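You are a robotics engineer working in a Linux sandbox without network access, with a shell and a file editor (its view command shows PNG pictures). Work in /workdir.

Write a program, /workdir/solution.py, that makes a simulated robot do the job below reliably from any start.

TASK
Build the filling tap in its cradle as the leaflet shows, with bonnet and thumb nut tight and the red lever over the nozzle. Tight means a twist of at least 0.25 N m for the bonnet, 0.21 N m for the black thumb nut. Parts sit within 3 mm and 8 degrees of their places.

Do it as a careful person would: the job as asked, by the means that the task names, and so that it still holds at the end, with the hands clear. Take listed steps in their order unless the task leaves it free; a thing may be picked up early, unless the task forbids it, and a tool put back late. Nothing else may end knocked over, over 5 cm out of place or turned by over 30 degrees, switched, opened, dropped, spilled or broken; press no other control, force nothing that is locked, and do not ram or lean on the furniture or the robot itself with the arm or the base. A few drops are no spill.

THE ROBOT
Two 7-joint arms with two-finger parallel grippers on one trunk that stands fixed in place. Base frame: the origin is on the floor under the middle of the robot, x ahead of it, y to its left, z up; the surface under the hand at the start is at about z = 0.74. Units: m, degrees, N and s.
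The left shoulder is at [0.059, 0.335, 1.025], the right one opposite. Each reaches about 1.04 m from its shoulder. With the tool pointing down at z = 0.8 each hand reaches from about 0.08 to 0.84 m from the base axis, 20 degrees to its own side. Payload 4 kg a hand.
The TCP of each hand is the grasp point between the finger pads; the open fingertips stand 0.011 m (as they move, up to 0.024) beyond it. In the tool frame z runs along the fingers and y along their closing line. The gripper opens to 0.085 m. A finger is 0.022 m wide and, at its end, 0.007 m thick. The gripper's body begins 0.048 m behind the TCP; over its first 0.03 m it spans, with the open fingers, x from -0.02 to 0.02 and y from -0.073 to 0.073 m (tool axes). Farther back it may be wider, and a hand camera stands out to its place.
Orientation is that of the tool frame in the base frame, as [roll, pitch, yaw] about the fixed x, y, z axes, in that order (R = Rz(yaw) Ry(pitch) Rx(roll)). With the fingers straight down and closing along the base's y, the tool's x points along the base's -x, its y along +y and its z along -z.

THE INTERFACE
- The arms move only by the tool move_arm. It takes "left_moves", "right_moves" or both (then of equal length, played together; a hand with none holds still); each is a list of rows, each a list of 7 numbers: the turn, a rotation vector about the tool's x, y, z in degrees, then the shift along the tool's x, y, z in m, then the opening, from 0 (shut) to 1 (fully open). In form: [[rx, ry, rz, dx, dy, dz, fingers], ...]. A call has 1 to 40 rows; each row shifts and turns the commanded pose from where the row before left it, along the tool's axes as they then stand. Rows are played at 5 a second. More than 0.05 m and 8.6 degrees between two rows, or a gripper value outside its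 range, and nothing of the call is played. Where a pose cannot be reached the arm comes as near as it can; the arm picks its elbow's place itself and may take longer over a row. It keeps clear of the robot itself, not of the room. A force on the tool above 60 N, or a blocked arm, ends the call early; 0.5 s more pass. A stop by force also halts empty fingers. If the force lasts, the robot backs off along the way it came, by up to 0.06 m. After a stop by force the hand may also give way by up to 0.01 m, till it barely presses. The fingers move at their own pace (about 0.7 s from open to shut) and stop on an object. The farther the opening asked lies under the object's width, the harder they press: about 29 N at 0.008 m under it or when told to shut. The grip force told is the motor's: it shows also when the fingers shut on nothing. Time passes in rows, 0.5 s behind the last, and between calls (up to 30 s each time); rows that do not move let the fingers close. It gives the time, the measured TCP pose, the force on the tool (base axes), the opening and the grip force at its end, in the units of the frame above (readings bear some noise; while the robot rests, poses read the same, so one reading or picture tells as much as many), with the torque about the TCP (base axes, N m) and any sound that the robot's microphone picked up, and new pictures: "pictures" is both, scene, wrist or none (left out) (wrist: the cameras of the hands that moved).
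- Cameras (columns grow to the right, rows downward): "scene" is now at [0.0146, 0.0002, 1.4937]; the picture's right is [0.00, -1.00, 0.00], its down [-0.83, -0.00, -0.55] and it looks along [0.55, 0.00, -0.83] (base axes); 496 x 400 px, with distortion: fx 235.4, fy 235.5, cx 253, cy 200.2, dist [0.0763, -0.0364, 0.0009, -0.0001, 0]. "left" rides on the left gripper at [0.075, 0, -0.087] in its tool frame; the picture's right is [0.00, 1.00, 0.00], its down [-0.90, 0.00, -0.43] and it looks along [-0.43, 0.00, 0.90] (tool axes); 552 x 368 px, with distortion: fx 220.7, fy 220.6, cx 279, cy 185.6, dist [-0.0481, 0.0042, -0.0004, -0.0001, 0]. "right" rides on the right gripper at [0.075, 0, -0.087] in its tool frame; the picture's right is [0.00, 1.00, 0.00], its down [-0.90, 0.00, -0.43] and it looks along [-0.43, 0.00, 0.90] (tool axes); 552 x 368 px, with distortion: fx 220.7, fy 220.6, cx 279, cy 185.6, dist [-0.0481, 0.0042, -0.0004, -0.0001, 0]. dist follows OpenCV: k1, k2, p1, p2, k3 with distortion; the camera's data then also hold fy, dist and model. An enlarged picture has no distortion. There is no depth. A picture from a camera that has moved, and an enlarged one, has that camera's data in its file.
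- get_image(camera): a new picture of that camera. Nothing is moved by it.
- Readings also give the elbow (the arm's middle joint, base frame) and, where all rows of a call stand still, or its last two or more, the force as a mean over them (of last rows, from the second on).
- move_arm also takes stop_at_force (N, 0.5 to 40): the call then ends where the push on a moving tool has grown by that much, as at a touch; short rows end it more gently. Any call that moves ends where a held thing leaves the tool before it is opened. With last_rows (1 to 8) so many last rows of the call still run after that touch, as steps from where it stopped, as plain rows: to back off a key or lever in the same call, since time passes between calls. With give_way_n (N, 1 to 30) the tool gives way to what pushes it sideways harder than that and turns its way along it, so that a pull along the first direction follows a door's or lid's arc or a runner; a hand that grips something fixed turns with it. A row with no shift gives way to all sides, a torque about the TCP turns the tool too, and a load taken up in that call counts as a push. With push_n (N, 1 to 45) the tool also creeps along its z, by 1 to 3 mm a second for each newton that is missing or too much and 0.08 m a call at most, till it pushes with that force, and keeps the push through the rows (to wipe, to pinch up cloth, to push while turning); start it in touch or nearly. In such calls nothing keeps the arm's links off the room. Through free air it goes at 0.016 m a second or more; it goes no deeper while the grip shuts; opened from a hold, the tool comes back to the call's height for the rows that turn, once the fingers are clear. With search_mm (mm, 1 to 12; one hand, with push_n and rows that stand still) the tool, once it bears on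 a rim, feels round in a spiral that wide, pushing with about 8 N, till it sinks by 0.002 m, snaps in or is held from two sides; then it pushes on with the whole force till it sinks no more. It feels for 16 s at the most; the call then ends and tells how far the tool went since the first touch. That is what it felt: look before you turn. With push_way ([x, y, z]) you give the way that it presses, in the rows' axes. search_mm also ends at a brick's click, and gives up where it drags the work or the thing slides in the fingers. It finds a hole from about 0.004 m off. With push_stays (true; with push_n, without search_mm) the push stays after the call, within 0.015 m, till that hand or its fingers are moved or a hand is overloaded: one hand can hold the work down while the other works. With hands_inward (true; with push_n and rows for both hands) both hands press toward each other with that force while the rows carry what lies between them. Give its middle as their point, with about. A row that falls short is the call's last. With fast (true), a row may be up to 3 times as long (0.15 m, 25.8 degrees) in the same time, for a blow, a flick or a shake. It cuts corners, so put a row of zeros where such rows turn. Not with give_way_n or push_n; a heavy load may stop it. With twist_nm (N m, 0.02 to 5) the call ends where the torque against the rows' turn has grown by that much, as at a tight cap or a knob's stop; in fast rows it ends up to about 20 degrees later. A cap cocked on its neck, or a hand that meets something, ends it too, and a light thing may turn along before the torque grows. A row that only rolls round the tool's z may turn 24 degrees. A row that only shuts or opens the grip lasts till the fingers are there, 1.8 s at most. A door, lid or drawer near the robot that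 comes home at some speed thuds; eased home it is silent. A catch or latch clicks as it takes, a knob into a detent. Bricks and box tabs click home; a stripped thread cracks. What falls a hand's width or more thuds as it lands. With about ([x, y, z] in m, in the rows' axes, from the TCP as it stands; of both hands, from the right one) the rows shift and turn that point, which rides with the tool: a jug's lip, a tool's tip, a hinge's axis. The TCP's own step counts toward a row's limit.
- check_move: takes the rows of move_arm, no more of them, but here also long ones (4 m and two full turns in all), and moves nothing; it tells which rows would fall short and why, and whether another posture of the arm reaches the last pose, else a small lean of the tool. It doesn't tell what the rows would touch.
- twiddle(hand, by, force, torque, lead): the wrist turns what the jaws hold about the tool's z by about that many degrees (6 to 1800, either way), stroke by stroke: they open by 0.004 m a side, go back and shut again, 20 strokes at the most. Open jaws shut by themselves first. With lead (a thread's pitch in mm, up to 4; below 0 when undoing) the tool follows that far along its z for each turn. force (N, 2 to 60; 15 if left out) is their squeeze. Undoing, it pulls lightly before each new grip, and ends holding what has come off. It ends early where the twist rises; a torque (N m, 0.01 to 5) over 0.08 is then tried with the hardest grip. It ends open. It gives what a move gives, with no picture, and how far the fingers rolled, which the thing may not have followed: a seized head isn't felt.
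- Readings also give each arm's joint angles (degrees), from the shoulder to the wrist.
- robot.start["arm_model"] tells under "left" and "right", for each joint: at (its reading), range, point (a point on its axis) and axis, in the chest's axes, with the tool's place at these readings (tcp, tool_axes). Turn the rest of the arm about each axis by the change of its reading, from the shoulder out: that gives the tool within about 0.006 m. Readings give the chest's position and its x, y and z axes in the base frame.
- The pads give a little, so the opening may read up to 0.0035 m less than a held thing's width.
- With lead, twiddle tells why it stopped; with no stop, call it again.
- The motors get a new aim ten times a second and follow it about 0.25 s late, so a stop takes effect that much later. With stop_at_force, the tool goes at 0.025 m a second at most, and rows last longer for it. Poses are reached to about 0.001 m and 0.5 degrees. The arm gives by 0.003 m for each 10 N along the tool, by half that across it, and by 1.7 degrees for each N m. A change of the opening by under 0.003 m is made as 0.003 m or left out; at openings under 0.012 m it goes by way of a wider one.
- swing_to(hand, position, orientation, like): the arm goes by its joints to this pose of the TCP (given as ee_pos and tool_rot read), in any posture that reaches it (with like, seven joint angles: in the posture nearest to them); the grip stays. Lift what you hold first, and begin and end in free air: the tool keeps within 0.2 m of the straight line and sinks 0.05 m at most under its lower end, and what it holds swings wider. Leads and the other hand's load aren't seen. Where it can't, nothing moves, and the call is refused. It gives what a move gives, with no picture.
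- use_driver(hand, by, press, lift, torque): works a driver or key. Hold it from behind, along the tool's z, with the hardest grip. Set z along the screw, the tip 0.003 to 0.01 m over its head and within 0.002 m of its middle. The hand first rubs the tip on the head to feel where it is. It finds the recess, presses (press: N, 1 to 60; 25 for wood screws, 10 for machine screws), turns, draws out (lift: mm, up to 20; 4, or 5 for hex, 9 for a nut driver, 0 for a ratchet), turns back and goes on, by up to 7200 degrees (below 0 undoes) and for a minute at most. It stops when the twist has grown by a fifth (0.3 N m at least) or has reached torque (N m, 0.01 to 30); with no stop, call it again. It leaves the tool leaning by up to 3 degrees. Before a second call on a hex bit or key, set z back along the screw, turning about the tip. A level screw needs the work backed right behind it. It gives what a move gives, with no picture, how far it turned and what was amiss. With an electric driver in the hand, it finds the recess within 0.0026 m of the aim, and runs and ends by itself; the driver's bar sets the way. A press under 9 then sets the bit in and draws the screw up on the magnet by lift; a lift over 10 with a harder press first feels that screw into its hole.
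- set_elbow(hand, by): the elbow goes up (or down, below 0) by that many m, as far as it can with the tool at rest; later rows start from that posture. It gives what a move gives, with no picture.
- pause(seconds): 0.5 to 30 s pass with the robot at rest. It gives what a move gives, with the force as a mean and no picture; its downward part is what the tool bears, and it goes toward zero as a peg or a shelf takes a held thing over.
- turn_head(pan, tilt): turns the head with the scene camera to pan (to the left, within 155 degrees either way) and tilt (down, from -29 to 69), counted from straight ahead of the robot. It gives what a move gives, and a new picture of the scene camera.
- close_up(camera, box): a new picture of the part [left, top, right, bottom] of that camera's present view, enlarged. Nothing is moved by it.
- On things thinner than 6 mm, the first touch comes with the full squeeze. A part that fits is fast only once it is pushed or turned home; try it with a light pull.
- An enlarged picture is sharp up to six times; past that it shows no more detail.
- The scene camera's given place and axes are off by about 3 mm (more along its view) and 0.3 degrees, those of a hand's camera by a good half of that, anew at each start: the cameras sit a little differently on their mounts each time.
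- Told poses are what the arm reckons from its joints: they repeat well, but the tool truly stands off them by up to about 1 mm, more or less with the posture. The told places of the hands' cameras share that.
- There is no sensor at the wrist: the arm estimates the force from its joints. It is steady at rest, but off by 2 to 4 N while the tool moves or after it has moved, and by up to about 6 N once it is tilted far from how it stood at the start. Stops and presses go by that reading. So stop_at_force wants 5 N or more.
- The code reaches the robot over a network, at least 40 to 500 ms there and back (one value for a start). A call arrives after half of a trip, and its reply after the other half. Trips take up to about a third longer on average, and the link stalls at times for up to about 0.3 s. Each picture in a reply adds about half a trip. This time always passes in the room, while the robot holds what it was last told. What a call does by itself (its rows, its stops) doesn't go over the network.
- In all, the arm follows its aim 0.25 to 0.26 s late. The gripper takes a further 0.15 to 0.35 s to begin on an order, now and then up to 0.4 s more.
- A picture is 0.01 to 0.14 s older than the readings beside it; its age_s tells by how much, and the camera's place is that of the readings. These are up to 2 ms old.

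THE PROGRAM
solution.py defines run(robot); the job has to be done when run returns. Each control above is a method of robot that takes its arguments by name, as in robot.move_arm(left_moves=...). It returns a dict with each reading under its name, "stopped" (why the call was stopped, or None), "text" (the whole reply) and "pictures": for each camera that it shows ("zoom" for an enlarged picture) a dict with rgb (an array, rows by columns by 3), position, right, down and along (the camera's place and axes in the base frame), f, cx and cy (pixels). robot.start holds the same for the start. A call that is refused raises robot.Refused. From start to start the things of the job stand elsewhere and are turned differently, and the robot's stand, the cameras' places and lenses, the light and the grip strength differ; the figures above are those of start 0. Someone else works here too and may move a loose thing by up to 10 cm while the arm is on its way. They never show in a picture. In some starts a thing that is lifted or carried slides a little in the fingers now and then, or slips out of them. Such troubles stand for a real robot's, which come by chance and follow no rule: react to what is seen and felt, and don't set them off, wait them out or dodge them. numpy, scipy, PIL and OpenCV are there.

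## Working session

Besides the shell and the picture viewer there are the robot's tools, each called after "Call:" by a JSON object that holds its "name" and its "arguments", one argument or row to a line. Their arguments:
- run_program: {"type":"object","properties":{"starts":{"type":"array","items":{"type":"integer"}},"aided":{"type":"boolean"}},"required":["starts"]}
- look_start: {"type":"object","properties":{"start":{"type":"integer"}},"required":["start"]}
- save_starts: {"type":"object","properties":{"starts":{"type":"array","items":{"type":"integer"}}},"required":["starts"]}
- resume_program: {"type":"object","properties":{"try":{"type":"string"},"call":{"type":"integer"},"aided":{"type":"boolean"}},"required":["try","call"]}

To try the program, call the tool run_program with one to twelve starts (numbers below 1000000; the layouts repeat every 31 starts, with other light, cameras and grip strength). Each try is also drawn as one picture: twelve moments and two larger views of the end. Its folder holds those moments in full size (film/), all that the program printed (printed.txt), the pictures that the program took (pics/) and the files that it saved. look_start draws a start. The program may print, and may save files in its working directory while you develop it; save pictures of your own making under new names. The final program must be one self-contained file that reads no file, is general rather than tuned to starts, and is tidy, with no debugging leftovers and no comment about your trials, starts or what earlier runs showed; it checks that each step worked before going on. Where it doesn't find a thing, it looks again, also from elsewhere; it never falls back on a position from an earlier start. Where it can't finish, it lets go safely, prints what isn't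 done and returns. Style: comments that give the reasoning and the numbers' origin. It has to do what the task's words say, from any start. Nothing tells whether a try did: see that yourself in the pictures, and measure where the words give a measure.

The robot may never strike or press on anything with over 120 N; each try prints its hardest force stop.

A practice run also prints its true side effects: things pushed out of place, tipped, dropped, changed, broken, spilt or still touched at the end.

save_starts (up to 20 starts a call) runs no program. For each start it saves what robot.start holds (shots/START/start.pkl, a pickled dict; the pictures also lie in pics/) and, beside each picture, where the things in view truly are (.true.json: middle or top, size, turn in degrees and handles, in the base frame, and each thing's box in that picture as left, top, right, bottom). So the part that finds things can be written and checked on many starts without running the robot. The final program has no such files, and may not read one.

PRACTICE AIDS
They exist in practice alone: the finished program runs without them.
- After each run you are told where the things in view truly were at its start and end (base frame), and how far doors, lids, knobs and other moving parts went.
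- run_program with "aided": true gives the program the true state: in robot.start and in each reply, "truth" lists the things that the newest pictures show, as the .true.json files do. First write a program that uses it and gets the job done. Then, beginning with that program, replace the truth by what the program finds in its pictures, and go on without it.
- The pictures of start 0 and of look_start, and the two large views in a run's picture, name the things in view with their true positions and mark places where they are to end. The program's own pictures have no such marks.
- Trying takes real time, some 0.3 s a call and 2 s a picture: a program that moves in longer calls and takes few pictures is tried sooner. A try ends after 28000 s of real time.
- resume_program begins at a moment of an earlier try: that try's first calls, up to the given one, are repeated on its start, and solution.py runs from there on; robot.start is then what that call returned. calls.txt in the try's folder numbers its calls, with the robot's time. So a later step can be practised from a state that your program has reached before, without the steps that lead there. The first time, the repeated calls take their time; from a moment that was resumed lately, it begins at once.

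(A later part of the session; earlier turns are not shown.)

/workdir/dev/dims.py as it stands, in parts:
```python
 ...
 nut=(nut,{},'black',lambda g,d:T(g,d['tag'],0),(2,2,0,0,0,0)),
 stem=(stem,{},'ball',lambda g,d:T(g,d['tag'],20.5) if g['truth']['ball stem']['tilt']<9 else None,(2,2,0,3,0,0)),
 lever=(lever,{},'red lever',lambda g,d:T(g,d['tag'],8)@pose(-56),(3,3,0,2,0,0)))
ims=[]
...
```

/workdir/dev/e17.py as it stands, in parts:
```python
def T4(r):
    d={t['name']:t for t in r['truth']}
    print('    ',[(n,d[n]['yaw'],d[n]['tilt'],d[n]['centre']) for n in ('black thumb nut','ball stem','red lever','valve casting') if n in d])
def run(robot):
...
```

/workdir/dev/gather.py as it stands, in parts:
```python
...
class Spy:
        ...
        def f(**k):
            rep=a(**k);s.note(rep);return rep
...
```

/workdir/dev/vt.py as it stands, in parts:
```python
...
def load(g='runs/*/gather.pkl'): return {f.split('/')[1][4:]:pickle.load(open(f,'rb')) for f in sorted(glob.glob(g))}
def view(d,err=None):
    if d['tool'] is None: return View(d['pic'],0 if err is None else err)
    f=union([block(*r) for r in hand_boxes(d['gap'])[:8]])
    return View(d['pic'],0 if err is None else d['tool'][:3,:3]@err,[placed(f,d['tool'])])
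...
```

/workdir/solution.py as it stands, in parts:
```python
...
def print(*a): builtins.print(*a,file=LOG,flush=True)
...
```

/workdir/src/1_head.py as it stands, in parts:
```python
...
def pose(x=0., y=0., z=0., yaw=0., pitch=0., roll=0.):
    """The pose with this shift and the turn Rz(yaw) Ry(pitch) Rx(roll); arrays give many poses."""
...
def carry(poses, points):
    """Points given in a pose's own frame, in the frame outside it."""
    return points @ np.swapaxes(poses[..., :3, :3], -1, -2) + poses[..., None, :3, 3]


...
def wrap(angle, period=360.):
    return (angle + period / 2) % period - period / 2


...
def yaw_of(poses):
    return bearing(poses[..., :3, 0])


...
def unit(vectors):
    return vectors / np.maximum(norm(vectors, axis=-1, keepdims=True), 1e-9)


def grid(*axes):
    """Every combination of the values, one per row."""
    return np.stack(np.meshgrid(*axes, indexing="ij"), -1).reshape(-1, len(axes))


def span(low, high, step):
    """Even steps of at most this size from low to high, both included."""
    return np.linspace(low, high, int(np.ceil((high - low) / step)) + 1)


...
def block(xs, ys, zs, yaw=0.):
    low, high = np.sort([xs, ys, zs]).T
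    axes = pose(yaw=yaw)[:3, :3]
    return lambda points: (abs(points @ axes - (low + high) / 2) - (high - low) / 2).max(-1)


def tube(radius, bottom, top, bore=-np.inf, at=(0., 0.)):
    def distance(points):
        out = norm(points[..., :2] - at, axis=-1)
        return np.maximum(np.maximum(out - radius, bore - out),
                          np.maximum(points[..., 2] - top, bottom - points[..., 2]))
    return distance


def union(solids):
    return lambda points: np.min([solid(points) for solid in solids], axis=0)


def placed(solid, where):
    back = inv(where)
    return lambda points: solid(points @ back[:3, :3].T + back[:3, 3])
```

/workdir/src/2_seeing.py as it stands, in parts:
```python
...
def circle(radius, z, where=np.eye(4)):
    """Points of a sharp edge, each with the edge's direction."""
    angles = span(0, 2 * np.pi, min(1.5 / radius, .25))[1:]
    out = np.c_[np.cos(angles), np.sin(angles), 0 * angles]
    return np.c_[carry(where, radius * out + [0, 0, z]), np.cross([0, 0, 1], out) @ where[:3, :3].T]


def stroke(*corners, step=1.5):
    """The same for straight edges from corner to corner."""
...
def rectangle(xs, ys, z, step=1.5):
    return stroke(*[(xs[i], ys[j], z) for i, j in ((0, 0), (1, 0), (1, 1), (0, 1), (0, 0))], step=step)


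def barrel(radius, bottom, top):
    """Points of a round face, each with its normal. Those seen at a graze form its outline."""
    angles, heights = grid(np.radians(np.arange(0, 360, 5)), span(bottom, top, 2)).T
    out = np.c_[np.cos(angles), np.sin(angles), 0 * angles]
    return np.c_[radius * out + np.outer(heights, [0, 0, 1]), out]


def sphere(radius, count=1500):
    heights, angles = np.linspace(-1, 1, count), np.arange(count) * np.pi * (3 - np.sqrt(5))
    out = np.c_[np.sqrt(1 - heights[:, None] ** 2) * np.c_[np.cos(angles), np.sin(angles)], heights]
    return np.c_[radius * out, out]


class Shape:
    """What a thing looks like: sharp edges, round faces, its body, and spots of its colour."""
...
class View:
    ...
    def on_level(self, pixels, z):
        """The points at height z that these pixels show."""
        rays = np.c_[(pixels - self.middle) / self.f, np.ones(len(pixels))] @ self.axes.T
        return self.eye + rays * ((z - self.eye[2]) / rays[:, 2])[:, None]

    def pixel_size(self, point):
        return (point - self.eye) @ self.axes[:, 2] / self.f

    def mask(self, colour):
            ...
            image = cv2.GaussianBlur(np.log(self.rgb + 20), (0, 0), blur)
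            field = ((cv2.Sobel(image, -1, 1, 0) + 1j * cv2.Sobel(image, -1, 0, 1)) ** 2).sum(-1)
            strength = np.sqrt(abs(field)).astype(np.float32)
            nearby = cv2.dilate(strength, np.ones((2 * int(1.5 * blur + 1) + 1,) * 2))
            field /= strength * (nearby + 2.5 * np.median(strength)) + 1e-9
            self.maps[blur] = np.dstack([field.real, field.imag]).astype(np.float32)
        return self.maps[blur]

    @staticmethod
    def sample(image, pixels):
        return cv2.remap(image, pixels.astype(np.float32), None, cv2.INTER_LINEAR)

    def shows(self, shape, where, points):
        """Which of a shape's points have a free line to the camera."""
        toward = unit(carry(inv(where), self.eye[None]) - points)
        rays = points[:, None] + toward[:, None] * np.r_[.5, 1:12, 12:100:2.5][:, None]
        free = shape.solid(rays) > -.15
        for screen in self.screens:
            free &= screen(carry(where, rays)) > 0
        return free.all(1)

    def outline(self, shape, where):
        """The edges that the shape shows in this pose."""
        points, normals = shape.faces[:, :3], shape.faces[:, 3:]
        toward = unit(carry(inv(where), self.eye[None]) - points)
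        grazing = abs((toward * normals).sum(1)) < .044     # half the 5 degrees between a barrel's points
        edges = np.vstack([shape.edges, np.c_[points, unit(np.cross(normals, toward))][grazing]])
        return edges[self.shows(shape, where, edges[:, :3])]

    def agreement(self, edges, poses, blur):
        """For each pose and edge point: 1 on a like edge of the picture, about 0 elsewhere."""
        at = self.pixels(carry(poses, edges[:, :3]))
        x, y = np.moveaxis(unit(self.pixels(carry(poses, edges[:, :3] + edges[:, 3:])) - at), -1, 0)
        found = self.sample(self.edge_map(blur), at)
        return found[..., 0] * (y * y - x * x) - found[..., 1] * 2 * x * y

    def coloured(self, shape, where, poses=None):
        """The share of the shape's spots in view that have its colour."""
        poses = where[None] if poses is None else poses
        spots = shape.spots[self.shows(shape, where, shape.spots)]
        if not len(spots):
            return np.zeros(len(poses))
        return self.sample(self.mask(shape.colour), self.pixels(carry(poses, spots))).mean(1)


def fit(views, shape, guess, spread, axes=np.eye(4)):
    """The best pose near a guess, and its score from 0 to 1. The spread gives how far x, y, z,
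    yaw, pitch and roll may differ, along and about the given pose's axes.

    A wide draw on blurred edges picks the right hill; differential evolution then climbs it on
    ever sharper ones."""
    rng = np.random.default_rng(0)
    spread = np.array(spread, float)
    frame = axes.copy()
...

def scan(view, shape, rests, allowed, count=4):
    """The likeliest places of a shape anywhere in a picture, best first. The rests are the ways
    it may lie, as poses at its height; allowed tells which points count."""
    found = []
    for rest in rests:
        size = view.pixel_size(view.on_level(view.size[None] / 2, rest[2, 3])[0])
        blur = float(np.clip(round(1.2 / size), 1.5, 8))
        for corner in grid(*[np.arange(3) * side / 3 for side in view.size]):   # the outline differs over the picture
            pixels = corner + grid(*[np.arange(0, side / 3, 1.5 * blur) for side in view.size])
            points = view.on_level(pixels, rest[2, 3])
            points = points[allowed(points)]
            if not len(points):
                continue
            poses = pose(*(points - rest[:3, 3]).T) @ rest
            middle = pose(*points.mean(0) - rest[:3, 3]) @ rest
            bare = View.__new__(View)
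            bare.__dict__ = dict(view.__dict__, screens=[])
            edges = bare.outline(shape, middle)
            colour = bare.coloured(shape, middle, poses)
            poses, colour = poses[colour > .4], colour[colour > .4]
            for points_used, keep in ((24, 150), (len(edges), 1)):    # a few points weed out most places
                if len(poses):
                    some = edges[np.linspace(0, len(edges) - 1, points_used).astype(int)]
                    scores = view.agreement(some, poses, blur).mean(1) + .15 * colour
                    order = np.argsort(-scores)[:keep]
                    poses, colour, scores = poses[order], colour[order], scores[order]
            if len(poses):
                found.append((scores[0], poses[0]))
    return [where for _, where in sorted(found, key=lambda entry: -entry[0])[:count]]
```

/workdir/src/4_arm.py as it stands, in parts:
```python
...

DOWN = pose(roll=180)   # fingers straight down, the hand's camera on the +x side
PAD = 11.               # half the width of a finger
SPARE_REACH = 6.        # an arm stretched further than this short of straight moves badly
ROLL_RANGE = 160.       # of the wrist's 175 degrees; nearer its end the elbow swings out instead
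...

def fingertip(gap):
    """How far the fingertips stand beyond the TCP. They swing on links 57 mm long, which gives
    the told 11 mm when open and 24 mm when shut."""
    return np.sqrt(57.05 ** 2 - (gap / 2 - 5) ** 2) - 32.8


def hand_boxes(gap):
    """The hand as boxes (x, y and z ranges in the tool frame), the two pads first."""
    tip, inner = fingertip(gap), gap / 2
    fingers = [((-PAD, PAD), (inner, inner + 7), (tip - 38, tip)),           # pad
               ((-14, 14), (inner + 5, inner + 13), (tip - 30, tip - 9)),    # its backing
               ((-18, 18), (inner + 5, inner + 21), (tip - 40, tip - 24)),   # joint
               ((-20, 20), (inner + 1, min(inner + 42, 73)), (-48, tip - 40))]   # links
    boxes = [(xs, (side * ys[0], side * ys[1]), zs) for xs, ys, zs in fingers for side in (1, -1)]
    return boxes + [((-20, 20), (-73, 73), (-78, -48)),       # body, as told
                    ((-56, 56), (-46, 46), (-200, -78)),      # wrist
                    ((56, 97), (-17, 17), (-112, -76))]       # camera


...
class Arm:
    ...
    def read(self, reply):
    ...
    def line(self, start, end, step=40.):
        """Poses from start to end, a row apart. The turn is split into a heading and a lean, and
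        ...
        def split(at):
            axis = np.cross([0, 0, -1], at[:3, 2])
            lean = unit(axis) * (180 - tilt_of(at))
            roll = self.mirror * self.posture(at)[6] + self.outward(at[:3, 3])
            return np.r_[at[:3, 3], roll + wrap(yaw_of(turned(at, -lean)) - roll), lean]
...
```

View /tmp/m.png

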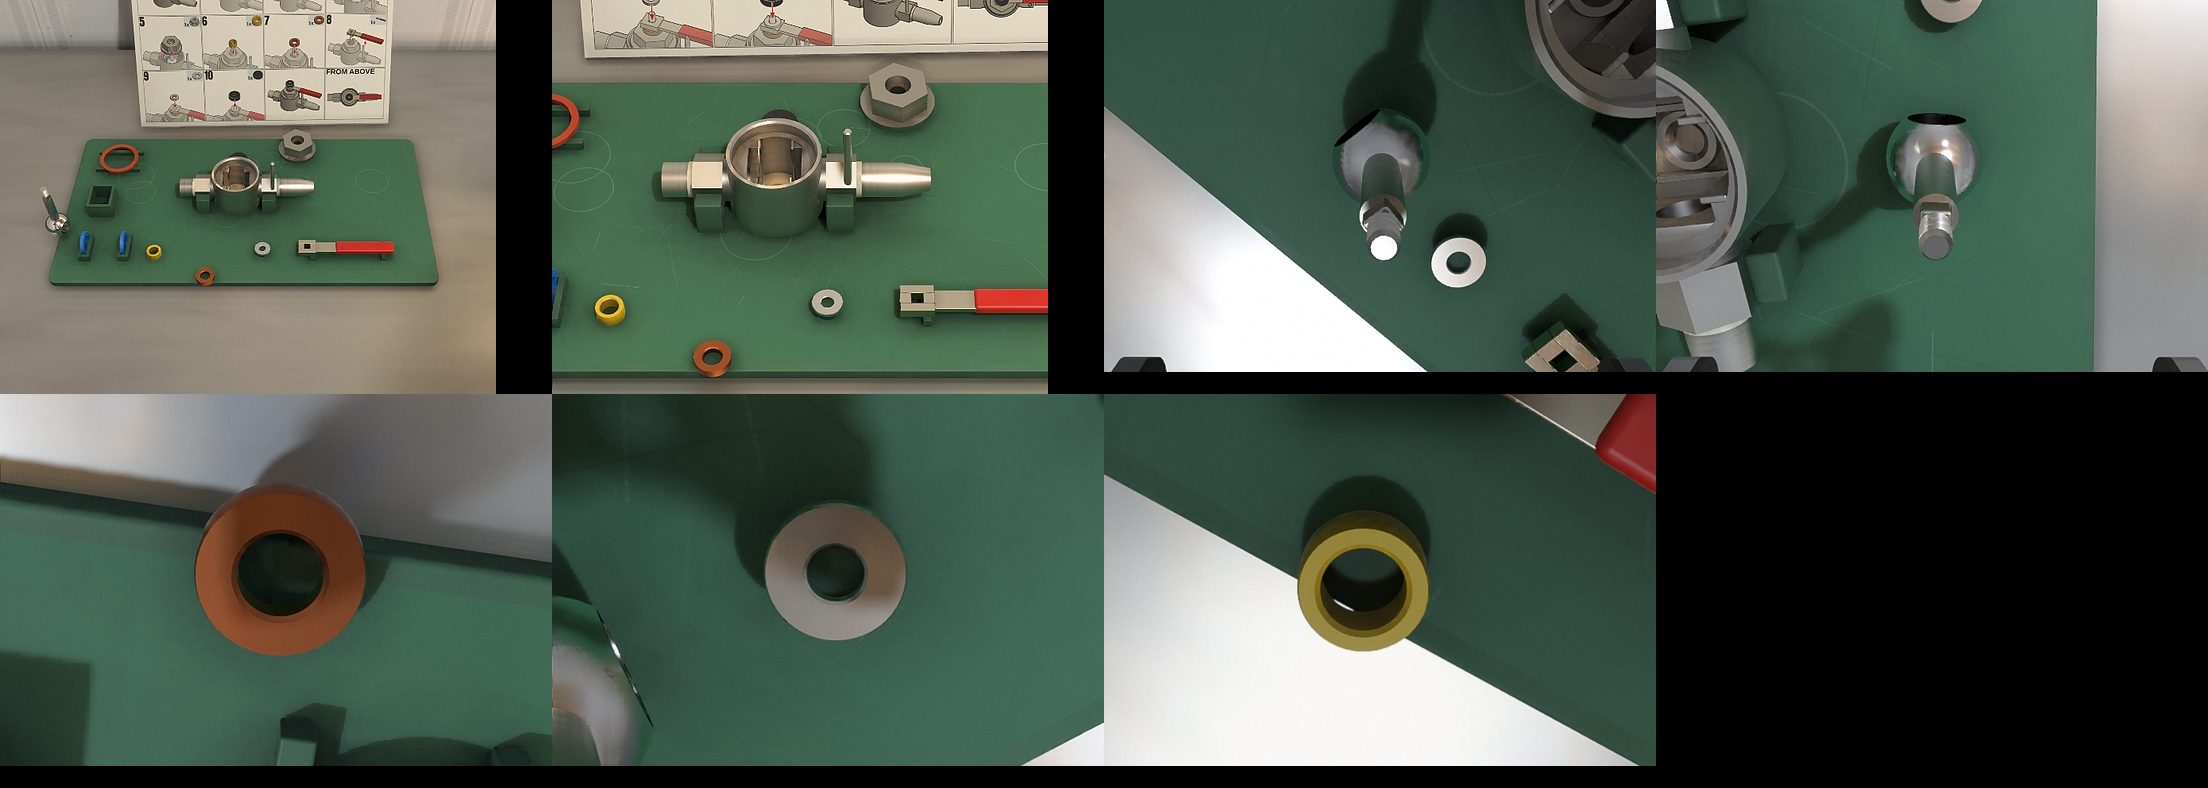

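```bash
cd /workdir; python3 - <<'E'
s=open('src/2_seeing.py').read()
a=s.index('    def coloured(');b=s.index('def fit(')
s=s[:a]+'''    def coloured(self, shape, where):
        """The share of the shape's unscreened spots that have its colour."""
        spots = carry(where, shape.spots)
        spots = spots[self.unscreened(spots)]
        return float(self.sample(self.mask(shape.colour), self.pixels(spots)[None]).mean()) if len(spots) else 0.


'''+s[b:]
a=s.index('    def shows(');b=s.index('    def agreement(')
s=s[:a]+'''    @staticmethod
    def rays(points, eye):
        """Points along the first 100 mm of the lines of sight."""
        return points[:, None] + unit(eye - points)[:, None] * np.r_[.5, 1:12, 12:100:2.5][:, None]

    def unscreened(self, points):
        rays = self.rays(points, self.eye)
        return np.all([(screen(rays) > 0).all(1) for screen in self.screens] + [np.full(len(rays), True)], 0)

    def own_outline(self, shape, where):
        """The edges that the shape would show in this pose with nothing else in the way."""
        eye = carry(inv(where), self.eye[None])
        points, normals = shape.faces[:, :3], shape.faces[:, 3:]
        toward = unit(eye - points)
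        grazing = abs((toward * normals).sum(1)) < .044     # half the 5 degrees between a barrel's points
        grazing &= norm(np.cross(toward, [0, 0, 1]) @ np.eye(3), axis=1) > -1
        edges = np.vstack([shape.edges, np.c_[points, unit(np.cross(normals, toward))][grazing]])
        return edges[(shape.solid(self.rays(edges[:, :3], eye)) > -.15).all(1)]

    def outline(self, shape, where):
        edges = self.own_outline(shape, where)
        return edges[self.unscreened(carry(where, edges[:, :3]))]

'''.replace("        grazing &= norm(np.cross(toward, [0, 0, 1]) @ np.eye(3), axis=1) > -1\n","")+s[b:]
a=s.index('def scan(')
s=s[:a]+'''def scan(view, shape, rests, allowed):
    """The likeliest places of a shape anywhere in a picture, best first. The rests are the ways
    it may lie, as poses at their heights; allowed tells at which points."""
    found = []
    for rest in rests:
        height = rest[2, 3]
        size = view.pixel_size(view.on_level(view.size[None] / 2, height)[0])
        blur = float(np.clip(round(2.4 / size) / 2, 1.5, 8))     # about 1.2 mm
        pixels = grid(*[np.arange(0, side, 1.5 * blur) for side in view.size])
        points = view.on_level(pixels, height)
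        keep = np.flatnonzero(allowed(points, rest))
        spots = shape.spots[::len(shape.spots) // 8] @ rest[:3, :3].T
        for spot in spots[:2], spots:      # two spots weed out most places
            if len(keep):
                colour = view.sample(view.mask(shape.colour), view.pixels(points[keep] + spot[:, None]))
                keep = keep[colour.mean(0) > .4]
        tiles = (3 * pixels[keep] // view.size) @ [1, 3]     # the outline differs over the picture
        for tile in np.unique(tiles):
            poses = np.tile(rest, ((tiles == tile).sum(), 1, 1))
            poses[:, :3, 3] = points[keep[tiles == tile]]
            edges = view.own_outline(shape, poses.mean(0))
            for count, best in (24, 100), (len(edges), 1):
                scores = view.agreement(edges[np.linspace(0, len(edges) - 1, count).astype(int)], poses, blur).mean(1)
                poses = poses[np.argsort(-scores)[:best]]
            found.append((scores.max(), poses[0]))
    return [where for score, where in sorted(found, key=lambda entry: -entry[0]) if score > .2]
'''
s=s.replace('''    def sample(image, pixels):
        return cv2.remap(image, pixels.astype(np.float32), None, cv2.INTER_LINEAR)''','''    def sample(image, pixels):
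        """The image's values at a table of pixels, 0 outside it."""
        pixels = pixels.astype(np.float32)
        return np.hstack([cv2.remap(image, pixels[:, first:first + 30000], None, cv2.INTER_LINEAR)
                          for first in range(0, pixels.shape[1], 30000)])''')
open('src/2_seeing.py','w').write(s)
E
cat > src/3_parts.py <<'E'


# ---------------------------------------------------------------------------- the parts

DOWN = pose(roll=180)       # a hand with the fingers straight down and its camera on the +x side
PAD = 11.                   # half the width of a finger
ALL_ROUND = np.arange(0, 360, 15)
LEANS = np.array([0, 3, 6, 10, 14, 18, 22, 26, -3, -6, -10, -14, -18, -22])


def fingertip(gap):
    """How far the fingertips stand beyond the TCP. They swing on links 57 mm long, which gives
    the told 11 mm when open and 24 mm when shut."""
    return np.sqrt(57.05 ** 2 - (gap / 2 - 5) ** 2) - 32.8


def grips(point, width, spins, leans):
    """Poses of a hand that holds something upright, for every spin about z and every lean about
    the closing line. The fingertips come down to the point and no lower; the more they lean, the
    nearer their low corner is to it, so that the pads still cover a flat part."""
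    spin, lean = grid(spins, leans).T
    aside = np.clip(.3 * lean, -10, 10)
    rise = (PAD - abs(aside)) * abs(np.sin(np.radians(lean)))
    return (pose(yaw=spin) @ pose(point[0], point[1], point[2] + rise) @ DOWN
            @ pose(pitch=lean) @ pose(aside, 0, -fingertip(width)))


def ring(outside, bore, height, colour, chamfer=0.):
    edges = [circle(radius, z) for radius in (outside, bore + chamfer) for z in (0, height)]
    if chamfer:
        edges += [circle(bore, chamfer), circle(bore, height - chamfer)]
    return Shape(edges, [barrel(outside, 0, height)], [tube(outside, 0, height, bore)],
                 colour, [circle((outside + bore) / 2, .8 * height)])


def seat_shape():
    """It stands on its rim, with its axis along x and its middle at the origin."""
    upright = pose(pitch=90)
    tread = barrel(16, -1.8, 1.8)
    return Shape([circle(radius, z, upright) for radius in (15.3, 9.8) for z in (-2.55, 2.55)],
                 [np.c_[carry(upright, tread[:, :3]), carry(upright, tread[:, 3:])]],
                 [placed(tube(15.4, -2.55, 2.55, 9.8), upright)], "blue", [circle(13, 0, upright)])


def stem_top():
    """The stem's end from the shoulder up, with the ball's middle as the origin: a square 8 mm
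    across, then the thread."""
    return ([circle(6.05, 60), circle(3, 80.8), rectangle((-4, 4), (-4, 4), 60, 1)],
            [barrel(4.1, 68, 79.8)], [tube(6.05, 0, 60), tube(4.1, 0, 79.8), block((-4, 4), (-4, 4), (60, 67))])


def stem_shape():
    """The ball is bored and flattened along x, and stands on a spigot."""
    edges, faces, solids = stem_top()
    ball = sphere(17.1)
    return Shape(edges + [circle(9.7, side, pose(pitch=90)) for side in (-13.5, 13.5)],
                 faces + [ball[abs(ball[:, 0]) < 13.5], barrel(6.05, 16, 60), barrel(4.8, -20.2, -17)],
                 solids + [lambda points: np.maximum(norm(points, axis=-1) - 17.1, abs(points[..., 0]) - 13.5),
                           tube(4.8, -20.2, 0)],
                 "steel", [circle(7, 3), stroke((0, 0, 60), (0, 0, 80), step=3)])


def bonnet_shape():
    """A round flange under a hexagon whose flats face along x."""
    corners = carry(pose(yaw=np.arange(30, 400, 60)), np.array([[25.45, 0, 0]]))[:, 0]
    walls = [block((10.55, 22.05), (-12.7, 12.7), (0, 25), yaw) for yaw in range(0, 360, 60)]
    return Shape([circle(30.05, 7.2), circle(10.55, 25), circle(6.45, 17),
                  stroke(*corners + [0, 0, 7.2]), stroke(*corners + [0, 0, 25])],
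                 [], walls + [tube(30, 0, 7.2, 6.45), tube(20, 0, 17, 6.45)], "steel", [circle(17, 25)])


def lever_shape():
    """The square hole is at the origin and the red sleeve along +x."""
    return Shape([rectangle((-11.9, 12), (-11, 11), 8), rectangle((-4.3, 4.3), (-4.3, 4.3), 8, 1),
                  rectangle((40.3, 121), (-8.1, 8.1), 8.5, 4),
                  stroke((12, 8, 6), (40, 8, 6)), stroke((12, -8, 6), (40, -8, 6))],
                 [], [block((-12, 12), (-11, 11), (0, 7.9)), block((12, 121), (-8, 8), (0, 5.9))],
                 "red", [stroke((45, 0, 8), (118, 0, 8), step=4)])


class Part:
    """A part and how it is handled. Its frame has z up as it stands in the finished tap.

    foot: how far its lowest point lies under its origin.
    period: the turn about z after which it looks the same, 0 if it is round.
    width: the fingers' gap when they hold it.
    hold: the point that the fingertips come down to.
    home: its place in the finished tap, in the casting's frame.
    racked: whether it is laid out on a rest above the board."""

    def __init__(self, name, shape, width, hold, home, foot=0., period=0, spins=ALL_ROUND, racked=False):
        self.name, self.shape, self.width, self.hold, self.home = name, shape, width, hold, home
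        self.foot, self.period, self.spins, self.racked = foot, period, spins, racked
        self.grips = grips(hold, width, spins, LEANS)
        self.where = None       # its pose as last seen, while it lies loose

    def stances(self):
        """The ways it may stand upright on a floor at z = 0. Near enough for a search: half a
        step moves no edge by more than about 4 mm."""
        step = min(np.degrees(8 / self.shape.radius) * (4 if self.foot > 20 else 1), 22.5)
        return pose(z=self.foot, yaw=span(0, self.period, step)[:-1] if self.period else [0])


def make_parts():
    """The parts in the leaflet's order."""
    seats = [Part("blue seat ring", seat_shape(), 5.2, (0, 0, 5), pose(side * 16.55, 0, 27),
                  foot=16, period=180, spins=(90, 270)) for side in (-1, 1)]
    nut = Shape([circle(14.25, 13), circle(4.3, 13)], [], [tube(14.2, 0, 13, 4.3)], "black", [circle(9, 13)])
    return seats + [
        # Held by its square, the stem lines up with the pads, and so its bore with the pipe.
        Part("ball stem", stem_shape(), 8, (0, 0, 61), pose(z=25.2), foot=20.2, period=180, spins=(0, 90, 180, 270)),
        # The gasket is soft: it only stays round when it is held by its wall.
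        Part("red gasket", ring(30.05, 24.05, 4, "red"), 8.4, (0, 26, .5), pose(z=46.5), racked=True),
        Part("bonnet", bonnet_shape(), 44.1, (0, 0, 11), pose(z=50.3), period=60, spins=np.arange(30, 360, 60)),
        Part("yellow packing", ring(9.85, 6.6, 10, "yellow", .8), 19.7, (0, 0, 3), pose(z=67.3)),
        Part("brown collar", ring(12.75, 6.55, 7, "brown", .8), 25.5, (0, 0, 1.2), pose(z=77)),
        # 2 degrees off the nozzle's line, away from the stop pin, which it would only just clear.
        Part("red lever", lever_shape(), 22, (0, 0, 1.2), pose(z=85.2, yaw=2), period=360, spins=(0, 180), racked=True),
        Part("washer", ring(10.85, 4.45, 3, "steel"), 21.7, (0, 0, .3), pose(z=92.7), racked=True),
        Part("black thumb nut", nut, 30, (0, 0, 3), pose(z=95.5))]


RIM = 57.4          # the height of the bowl's rim
STEM_TOP = 106.     # the height of the stem's end, once it is in
BOARD = ((-254.5, 285.5), (-150, 130))
TABLE, RACK = -10., 8.      # the heights of the table and of the rests on the board


def casting_shape():
    """The bowl's rim gives the casting's place; the two hexagons on its pipe and the outer walls
    of the two slots for the seats give its heading."""
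    edges = [circle(34.65, RIM), circle(31.95, RIM)]
    for side in (-1, 1):
        section = [(-17.2, 37.1), (0, 47), (17.2, 37.1)]
        edges += [stroke((side * 38, y, z), (side * 60, y, z)) for y, z in section]
        edges += [stroke(*[(side * x, y, z) for y, z in section]) for x in (38, 60)]
        edges += [stroke((side * 19.9, -16, 46), (side * 19.9, 16, 46))]
    return Shape(edges, [], [tube(34.6, 0, RIM, 32)])


CASTING = casting_shape()
STEM_END = Shape(*stem_top())

# What stands on the board, as (middle, radius, solid) in the site's frame.
FIXTURES = [((0, 0), 35, tube(34.6, 0, RIM, 30.5)), ((0, 0), 35, tube(31, 0, 46)),      # bowl
            ((16, 0), 100, union([block((-83, 116), (-14, 14), (0, 41)),                 # pipe and nozzle
                                  block((-60, 60), (-17, 17), (0, 45)),
                                  block((-59, 59), (-28, 28), (0, 32))])),               # cradle
            ((54, -12.3), 4, tube(3, 0, 92.7, at=(54, -12.3))),                          # stop pin
            ((-197, -15), 28, union([block((-197 + side * 14, -197 + side * 17.5), (-36, 6), (0, 32)) for side in (-1, 1)]
                                    + [block((-214, -180), (-15 + side * 17, -15 + side * 21), (0, 32)) for side in (-1, 1)])),
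            ((-182, -94), 45, union([block((x - 8, x + 8), (-114.5, -73.5), (0, 14)) for x in (-209.5, -154.5)])),
            ((-189.5, 75), 45, union([block((-225, -154), (y - 2.5, y + 2.5), (0, RACK - .5)) for y in (56, 94)]))]
E
python3 - <<'E'
s=open('/workdir/src/4_arm.py').read()
a=s.index('def fingertip');b=s.index('def hand_boxes')
s=s[:a]+s[b:]
s=s.replace('''DOWN = pose(roll=180)   # fingers straight down, the hand's camera on the +x side
PAD = 11.               # half the width of a finger
''','')
open('/workdir/src/4_arm.py','w').write(s)
E
cat > dev/t_scan.py <<'E'
exec(open('dev/vt.py').read())
G=load();names=['seat ring','seat ring','ball stem','bonnet gasket','bonnet','stem packing','gland collar','red lever','lever washer','black thumb nut']
for n in list(G)[int(sys.argv[1])::2]:
    g=G[n];site=g['site'];parts=make_parts();ims=[]
    vs=[view(d) for d in g['data'] if d['tag'] in('scene-170','scene200')]
    for v in vs: v.screens=[placed(f[2],site) for f in FIXTURES]
    out=[]
    for p,nm in list(zip(parts,names))[1:]:
        t=time.time();res=[]
        def allowed(pts,rest):
            q=carry(inv(site),pts);on=(q[:,0]>-260)&(q[:,0]<290)&(abs(q[:,1]+10)<145);return (q[:,1]<150)&(on if rest[2,3]-p.foot>745 else ~on)
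        for v in vs:
            rests=np.vstack([site@pose(z=z)@p.stances() for z in(TABLE,RACK*p.racked)]);got=[]
            for w in scan(v,p.shape,rests,allowed):
                if sum(norm(w[:3,3]-u[:3,3])<8 for u in got)>=2: continue
                got.append(w)
                if len(v.outline(p.shape,w))<.5*len(v.own_outline(p.shape,w)): continue
                w,s=fit([v],p.shape,w,(3,3,0,12*(p.period>0),0,0));res.append((s,v.coloured(p.shape,w),w))
                if len(got)>=6: break
        tr=[t_ for k,t_ in g['truth'].items() if k.rstrip('0123456789')==nm]
        def err(w):
            c=carry(w,np.array([[56*(nm=='red lever'),0,0.]]))[0];return min(norm(c[:2]-np.array(t_['centre'][:2])*1000) for t_ in tr) if tr else 999
        good=[r for r in res if err(r[2])<15];bad=[r for r in res if err(r[2])>=15]
        gb=max(good,key=lambda r:r[0]) if good else None;bb=max(bad,key=lambda r:r[0]) if bad else None
        out.append('%s %s|%s %.1fs'%(nm.split()[-1],'%.2f,%.1f e%.0f'%(gb[0],gb[1],err(gb[2]))+(' y%d'%wrap(yaw_of(gb[2])-tr[0]['yaw'],p.period) if p.period else '') if gb else '--','%.2f,%.1f'%bb[:2] if bb else '-',time.time()-t))
    print(n[-2:],'; '.join(out),flush=True)
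E
export OMP_NUM_THREADS=1 OPENBLAS_NUM_THREADS=1; (python3 dev/t_scan.py 0 > /tmp/a.txt 2>&1 & python3 dev/t_scan.py 1 > /tmp/b.txt 2>&1; wait); cat /tmp/a.txt /tmp/b.txt
```

```text
32 ring 0.65,1.0 e8 y0|0.26,0.6 0.8s; stem --|- 2.0s; gasket 0.79,1.0 e8|- 0.2s; bonnet 0.46,0.7 e7 y-2|- 2.6s; packing 0.68,1.0 e9|0.64,1.0 0.2s; collar 0.69,1.0 e8|0.69,1.0 0.3s; lever 0.83,1.0 e6 y0|0.45,0.7 2.8s; washer 0.71,1.0 e7|0.33,0.8 0.5s; nut 0.69,1.0 e7|0.34,0.0 0.6s
37 ring 0.67,1.0 e4 y0|- 0.5s; stem 0.42,1.0 e5 y13|- 2.3s; gasket 0.78,1.0 e5|- 0.2s; bonnet 0.72,1.0 e4 y0|- 2.1s; packing 0.70,1.0 e3|- 0.1s; collar 0.72,1.0 e4|0.22,0.1 0.3s; lever 0.83,1.0 e4 y0|0.45,0.7 3.4s; washer 0.72,1.0 e3|0.41,0.8 0.5s; nut 0.71,1.0 e3|0.33,0.7 0.4s
31 ring 0.61,1.0 e5 y0|0.24,0.1 0.4s; stem 0.41,1.0 e6 y19|- 2.5s; gasket 0.74,1.0 e5|- 0.2s; bonnet 0.73,1.0 e7 y0|- 2.4s; packing 0.67,1.0 e6|- 0.1s; collar 0.68,1.0 e6|- 0.1s; lever 0.76,1.0 e6 y0|0.41,0.7 2.8s; washer 0.72,1.0 e7|0.37,0.8 0.5s; nut 0.66,1.0 e6|0.24,0.5 0.4s
34 ring 0.66,1.0 e3 y0|- 0.5s; stem 0.42,1.0 e2 y-21|- 2.6s; gasket 0.78,1.0 e3|- 0.4s; bonnet 0.77,1.0 e4 y0|- 2.1s; packing 0.71,1.0 e3|- 0.1s; collar 0.68,1.0 e3|0.23,0.0 0.3s; lever 0.83,1.0 e4 y0|0.50,0.7 3.1s; washer 0.70,1.0 e3|0.38,0.8 0.4s; nut --|0.23,0.5 0.1s
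38 ring 0.65,1.0 e2 y0|0.24,0.4 0.4s; stem 0.41,0.9 e2 y2|0.15,0.8 2.6s; gasket 0.78,1.0 e2|- 0.2s; bonnet 0.76,1.0 e1 y0|0.19,0.9 2.3s; packing 0.66,1.0 e2|- 0.1s; collar 0.65,1.0 e2|- 0.1s; lever 0.82,1.0 e2 y0|0.45,0.7 3.2s; washer 0.69,1.0 e2|0.38,0.7 0.4s; nut 0.69,1.0 e1|0.38,0.3 0.5s
41 ring 0.57,1.0 e3 y0|- 0.4s; stem 0.45,0.9 e3 y1|- 2.1s; gasket 0.73,1.0 e3|- 0.2s; bonnet 0.67,1.0 e2 y0|- 1.9s; packing 0.69,1.0 e2|- 0.1s; collar 0.70,1.0 e1|0.17,0.4 0.2s; lever 0.79,1.0 e2 y0|0.42,0.7 2.5s; washer 0.72,1.0 e1|0.38,0.8 0.4s; nut 0.69,1.0 e1|0.25,1.0 0.4s
35 ring 0.60,1.0 e4 y0|- 0.6s; stem 0.44,1.0 e4 y0|0.05,0.0 2.4s; gasket 0.74,1.0 e4|- 0.2s; bonnet 0.57,1.0 e3 y-1|- 2.1s; packing 0.68,1.0 e4|- 0.1s; collar 0.45,0.7 e3|- 0.2s; lever 0.79,1.0 e4 y0|0.42,0.7 2.7s; washer 0.73,1.0 e4|0.42,0.7 0.5s; nut 0.68,1.0 e3|0.27,1.0 0.3s
39 ring 0.59,1.0 e1 y0|- 0.5s; stem 0.45,0.9 e1 y0|- 2.6s; gasket 0.74,1.0 e1|- 0.2s; bonnet 0.67,1.0 e3 y0|- 2.1s; packing 0.67,1.0 e1|- 0.2s; collar 0.65,1.0 e2|- 0.1s; lever 0.77,1.0 e2 y0|0.41,0.7 2.8s; washer 0.74,1.0 e2|0.41,0.8 0.5s; nut 0.67,1.0 e3|0.26,0.6 0.2s
33 ring 0.51,1.0 e8 y0|0.26,0.1 0.6s; stem 0.42,0.9 e8 y-65|- 2.3s; gasket 0.72,1.0 e9|- 0.4s; bonnet 0.66,1.0 e7 y0|- 2.7s; packing 0.67,1.0 e7|- 0.1s; collar 0.64,1.0 e7|0.21,0.2 0.3s; lever 0.79,1.0 e8 y0|0.42,0.7 2.8s; washer 0.68,1.0 e7|0.42,0.8 0.5s; nut 0.69,1.0 e7|0.33,1.0 0.4s
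36 ring 0.61,1.0 e3 y0|- 0.4s; stem 0.45,1.0 e3 y-26|0.07,0.0 2.4s; gasket 0.77,1.0 e4|- 0.2s; bonnet 0.71,1.0 e3 y0|- 2.2s; packing 0.67,1.0 e4|- 0.1s; collar 0.71,1.0 e2|- 0.1s; lever 0.79,1.0 e2 y0|0.43,0.7 2.9s; washer 0.70,1.0 e2|0.42,0.7 0.4s; nut 0.66,1.0 e3|0.27,0.5 0.3s
40 ring 0.64,1.0 e5 y0|- 0.5s; stem 0.46,1.0 e4 y-1|0.18,0.7 2.2s; gasket 0.79,1.0 e5|- 0.3s; bonnet 0.74,1.0 e6 y0|- 2.0s; packing 0.73,1.0 e5|- 0.1s; collar 0.73,1.0 e5|0.17,0.4 0.2s; lever 0.83,1.0 e6 y0|0.46,0.7 3.2s; washer 0.77,1.0 e5|0.38,0.7 0.4s; nut 0.72,1.0 e6|0.33,0.2 0.4s
42 ring 0.50,1.0 e8 y0|- 0.5s; stem --|0.43,0.9 2.5s; gasket 0.75,1.0 e9|- 0.2s; bonnet 0.68,1.0 e10 y0|- 2.0s; packing 0.70,1.0 e9|- 0.1s; collar 0.63,1.0 e9|- 0.2s; lever 0.76,1.0 e10 y0|0.42,0.7 2.8s; washer 0.72,1.0 e9|0.38,0.8 0.4s; nut 0.65,1.0 e9|0.30,0.3 0.2s
```

```bash
cd /workdir; cat > dev/mkcal.py <<'E'
exec(open('dev/vt.py').read())
G=load();cal={}
for n,g in G.items():
  for side in('left','right'):
    ds=[d for d in g['data'] if d['tag']=='rim' and d['side']==side];A=[];b=[];S=[];Y=[]
    for d in ds:
        v=view(d);w,s=fit([v],CASTING,g['site'],(6,6,7,2,0,0));S.append(s);Y.append(yaw_of(w))
        A.append(np.c_[np.eye(3),-d['tool'][:3,:3]]);b.append(w[:3,3])
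    A.append([[0,0,10,0,0,0]]);b.append([7500.]);A=np.vstack(A);b=np.concatenate(b)
    x=np.linalg.lstsq(A,b,rcond=None)[0];print(n,side,x[:2]-g['site'][:2,3],x[3:],abs(A@x-b).max().round(2),np.array(S),np.array(Y))
    cal[n,side]=x
pickle.dump(cal,open('dev/cal.pkl','wb'))
E
python3 dev/mkcal.py | cut -c1-150 | head -12
cat > /tmp/t.py <<'E'
exec(open('dev/vt.py').read())
G=load();cal=pickle.load(open('dev/cal.pkl','rb'));p=make_parts()[2]
for n,g in list(G.items())[int(sys.argv[1])::2]:
    t=g['truth']['ball stem']
    if n=='start42': t=dict(t,centre=[.572,.078,.8],yaw=81,tilt=0)
    if t['tilt']>9: continue
    vs=[view(d,cal[n,d['side']][3:]) for d in g['data'] if d['tag']=='ball stem']
    for v in vs: v.screens+=[placed(f[2],g['site']) for f in FIXTURES]
    for sel in([0],[1],[0,1]):
        r=[fit([vs[i] for i in sel],p.shape,pose(t['centre'][0]*1000,t['centre'][1]*1000,770.2,t['yaw']+a),(4,4,0,12,0,0)) for a in np.arange(0,180,22.5)]
        k=np.argmax([s for _,s in r]);print(n,sel,np.array([s for _,s in r]),'err %.1f'%wrap(yaw_of(r[k][0])-t['yaw'],180),r[k][0][:2,3]-np.array(t['centre'][:2])*1000)
E
export OMP_NUM_THREADS=1 OPENBLAS_NUM_THREADS=1; (python3 /tmp/t.py 0 > /tmp/a.txt 2>&1 & python3 /tmp/t.py 1 > /tmp/b.txt 2>&1; wait); cat /tmp/a.txt /tmp/b.txt
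```

```text
start32 left [-0.39  0.04] [-1.05  0.74  1.51] 0.35 [0.6  0.69 0.64] [-89.88 -89.82 -89.88]
start32 right [ 0.04 -0.05] [-2.31  1.36  4.54] 0.23 [0.68 0.71 0.61] [-90.17 -89.97 -90.05]
start35 left [ 0.42 -0.49] [-1.11  1.63 -0.14] 0.14 [0.62 0.69 0.7 ] [-90.14 -90.15 -90.03]
start35 right [ 1.34 -0.86] [-0.29 -0.43  1.34] 0.09 [0.7  0.73 0.62] [-90.13 -90.03 -90.08]
start37 left [-0.56  0.33] [-1.67  0.11  0.36] 0.13 [0.61 0.68 0.67] [-89.96 -89.97 -90.04]
start37 right [-0.58 -0.89] [-0.46  1.48  1.08] 0.13 [0.65 0.69 0.56] [-89.84 -89.79 -89.93]
start39 left [-0.53  0.41] [-1.1  -1.23 -2.41] 0.35 [0.63 0.7  0.68] [-90.03 -90.04 -90.05]
start39 right [ 0.59 -0.54] [ 1.03  0.11 -2.81] 0.26 [0.68 0.69 0.58] [-90.35 -90.14 -90.19]
start31 left [0.68 0.06] [ 0.03 -1.36 -0.29] 0.42 [0.64 0.7  0.69] [-90.19 -90.31 -90.21]
start31 right [-0.42 -0.22] [-0.54  1.74 -0.37] 0.19 [0.63 0.66 0.53] [-90.05 -90.03 -90.07]
start33 left [-0.33 -0.29] [ 1.79  0.58 -2.91] 0.13 [0.62 0.7  0.69] [-89.94 -89.99 -89.94]
start33 right [-0.35 -0.58] [-1.91  0.15 -1.35] 0.16 [0.63 0.69 0.61] [-90.12 -89.98 -90.05]
start37 [0] [0.61 0.56 0.56 0.56 0.55 0.57 0.54 0.56] err 2.4 [-0.91  0.82]
start37 [1] [0.6  0.57 0.57 0.58 0.6  0.62 0.6  0.58] err -79.5 [-1.08  1.19]
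start37 [0, 1] [0.57 0.56 0.56 0.55 0.55 0.56 0.55 0.55] err -4.0 [-0.93  0.89]
start31 [0] [0.6  0.54 0.54 0.54 0.53 0.53 0.52 0.55] err -0.3 [-0.39 -0.18]
start31 [1] [0.56 0.53 0.5  0.5  0.51 0.49 0.48 0.52] err 1.4 [-0.64  0.36]
start31 [0, 1] [0.56 0.52 0.5  0.51 0.51 0.5  0.49 0.5 ] err 1.2 [-0.48  0.19]
start34 [0] [0.65 0.55 0.53 0.53 0.58 0.54 0.53 0.53] err -0.3 [0.09 0.25]
start34 [1] [0.56 0.48 0.47 0.48 0.51 0.5  0.51 0.49] err -0.1 [0.26 0.65]
start34 [0, 1] [0.57 0.49 0.49 0.48 0.52 0.5  0.5  0.5 ] err -0.3 [0.23 0.49]
start38 [0] [0.5  0.45 0.45 0.43 0.43 0.42 0.43 0.45] err -0.4 [-0.21 -0.56]
start38 [1] [0.53 0.43 0.44 0.47 0.49 0.44 0.43 0.44] err 0.1 [-0.46 -0.3 ]
start38 [0, 1] [0.5  0.42 0.43 0.45 0.45 0.42 0.42 0.43] err 0.0 [-0.3  -0.41]
start41 [0] [0.56 0.52 0.52 0.53 0.51 0.52 0.51 0.51] err -3.5 [ 0.27 -0.13]
start41 [1] [0.58 0.56 0.57 0.57 0.59 0.57 0.57 0.56] err 85.3 [0.05 0.12]
start41 [0, 1] [0.55 0.52 0.52 0.53 0.53 0.53 0.52 0.51] err -2.2 [ 0.15 -0.13]
start35 [0] [0.61 0.53 0.51 0.53 0.55 0.52 0.52 0.54] err -0.9 [ 0.38 -0.22]
start35 [1] [0.64 0.54 0.53 0.54 0.56 0.56 0.54 0.54] err -0.5 [0.6 0.2]
start35 [0, 1] [0.6  0.51 0.5  0.51 0.52 0.51 0.51 0.51] err -0.4 [0.58 0.  ]
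start39 [0] [0.57 0.51 0.49 0.52 0.52 0.49 0.49 0.53] err 2.5 [-0.8   0.69]
start39 [1] [0.59 0.51 0.53 0.52 0.53 0.52 0.51 0.52] err -0.6 [-0.45  1.21]
start39 [0, 1] [0.55 0.5  0.5  0.5  0.52 0.5  0.49 0.5 ] err -0.4 [-0.51  0.96]
start33 [0] [0.59 0.51 0.51 0.49 0.52 0.49 0.5  0.53] err 1.6 [-0.45 -0.07]
start33 [1] [0.59 0.54 0.5  0.49 0.52 0.49 0.49 0.52] err 0.3 [-0.28  0.29]
start33 [0, 1] [0.57 0.52 0.49 0.48 0.51 0.48 0.48 0.51] err 0.8 [-0.31  0.14]
start36 [0] [0.57 0.49 0.49 0.5  0.5  0.47 0.46 0.49] err 0.2 [-0.44 -0.62]
start36 [1] [0.59 0.54 0.53 0.52 0.54 0.53 0.51 0.52] err -4.1 [-0.68 -0.55]
start36 [0, 1] [0.57 0.49 0.49 0.48 0.5  0.46 0.46 0.48] err 0.2 [-0.59 -0.64]
start40 [0] [0.59 0.54 0.52 0.51 0.54 0.53 0.5  0.54] err 0.8 [-0.28 -0.27]
start40 [1] [0.63 0.53 0.52 0.55 0.54 0.52 0.5  0.54] err -0.4 [-0.36  0.42]
start40 [0, 1] [0.57 0.52 0.51 0.51 0.52 0.51 0.49 0.51] err -0.6 [-0.27 -0.05]
start42 [0] [0.62 0.53 0.53 0.5  0.54 0.53 0.53 0.53] err 0.6 [-0.34 -0.05]
start42 [1] [0.66 0.57 0.55 0.55 0.57 0.54 0.54 0.56] err -0.1 [-0.67 -0.47]
start42 [0, 1] [0.6  0.53 0.51 0.49 0.52 0.51 0.49 0.52] err -0.3 [-0.59 -0.3 ]
```

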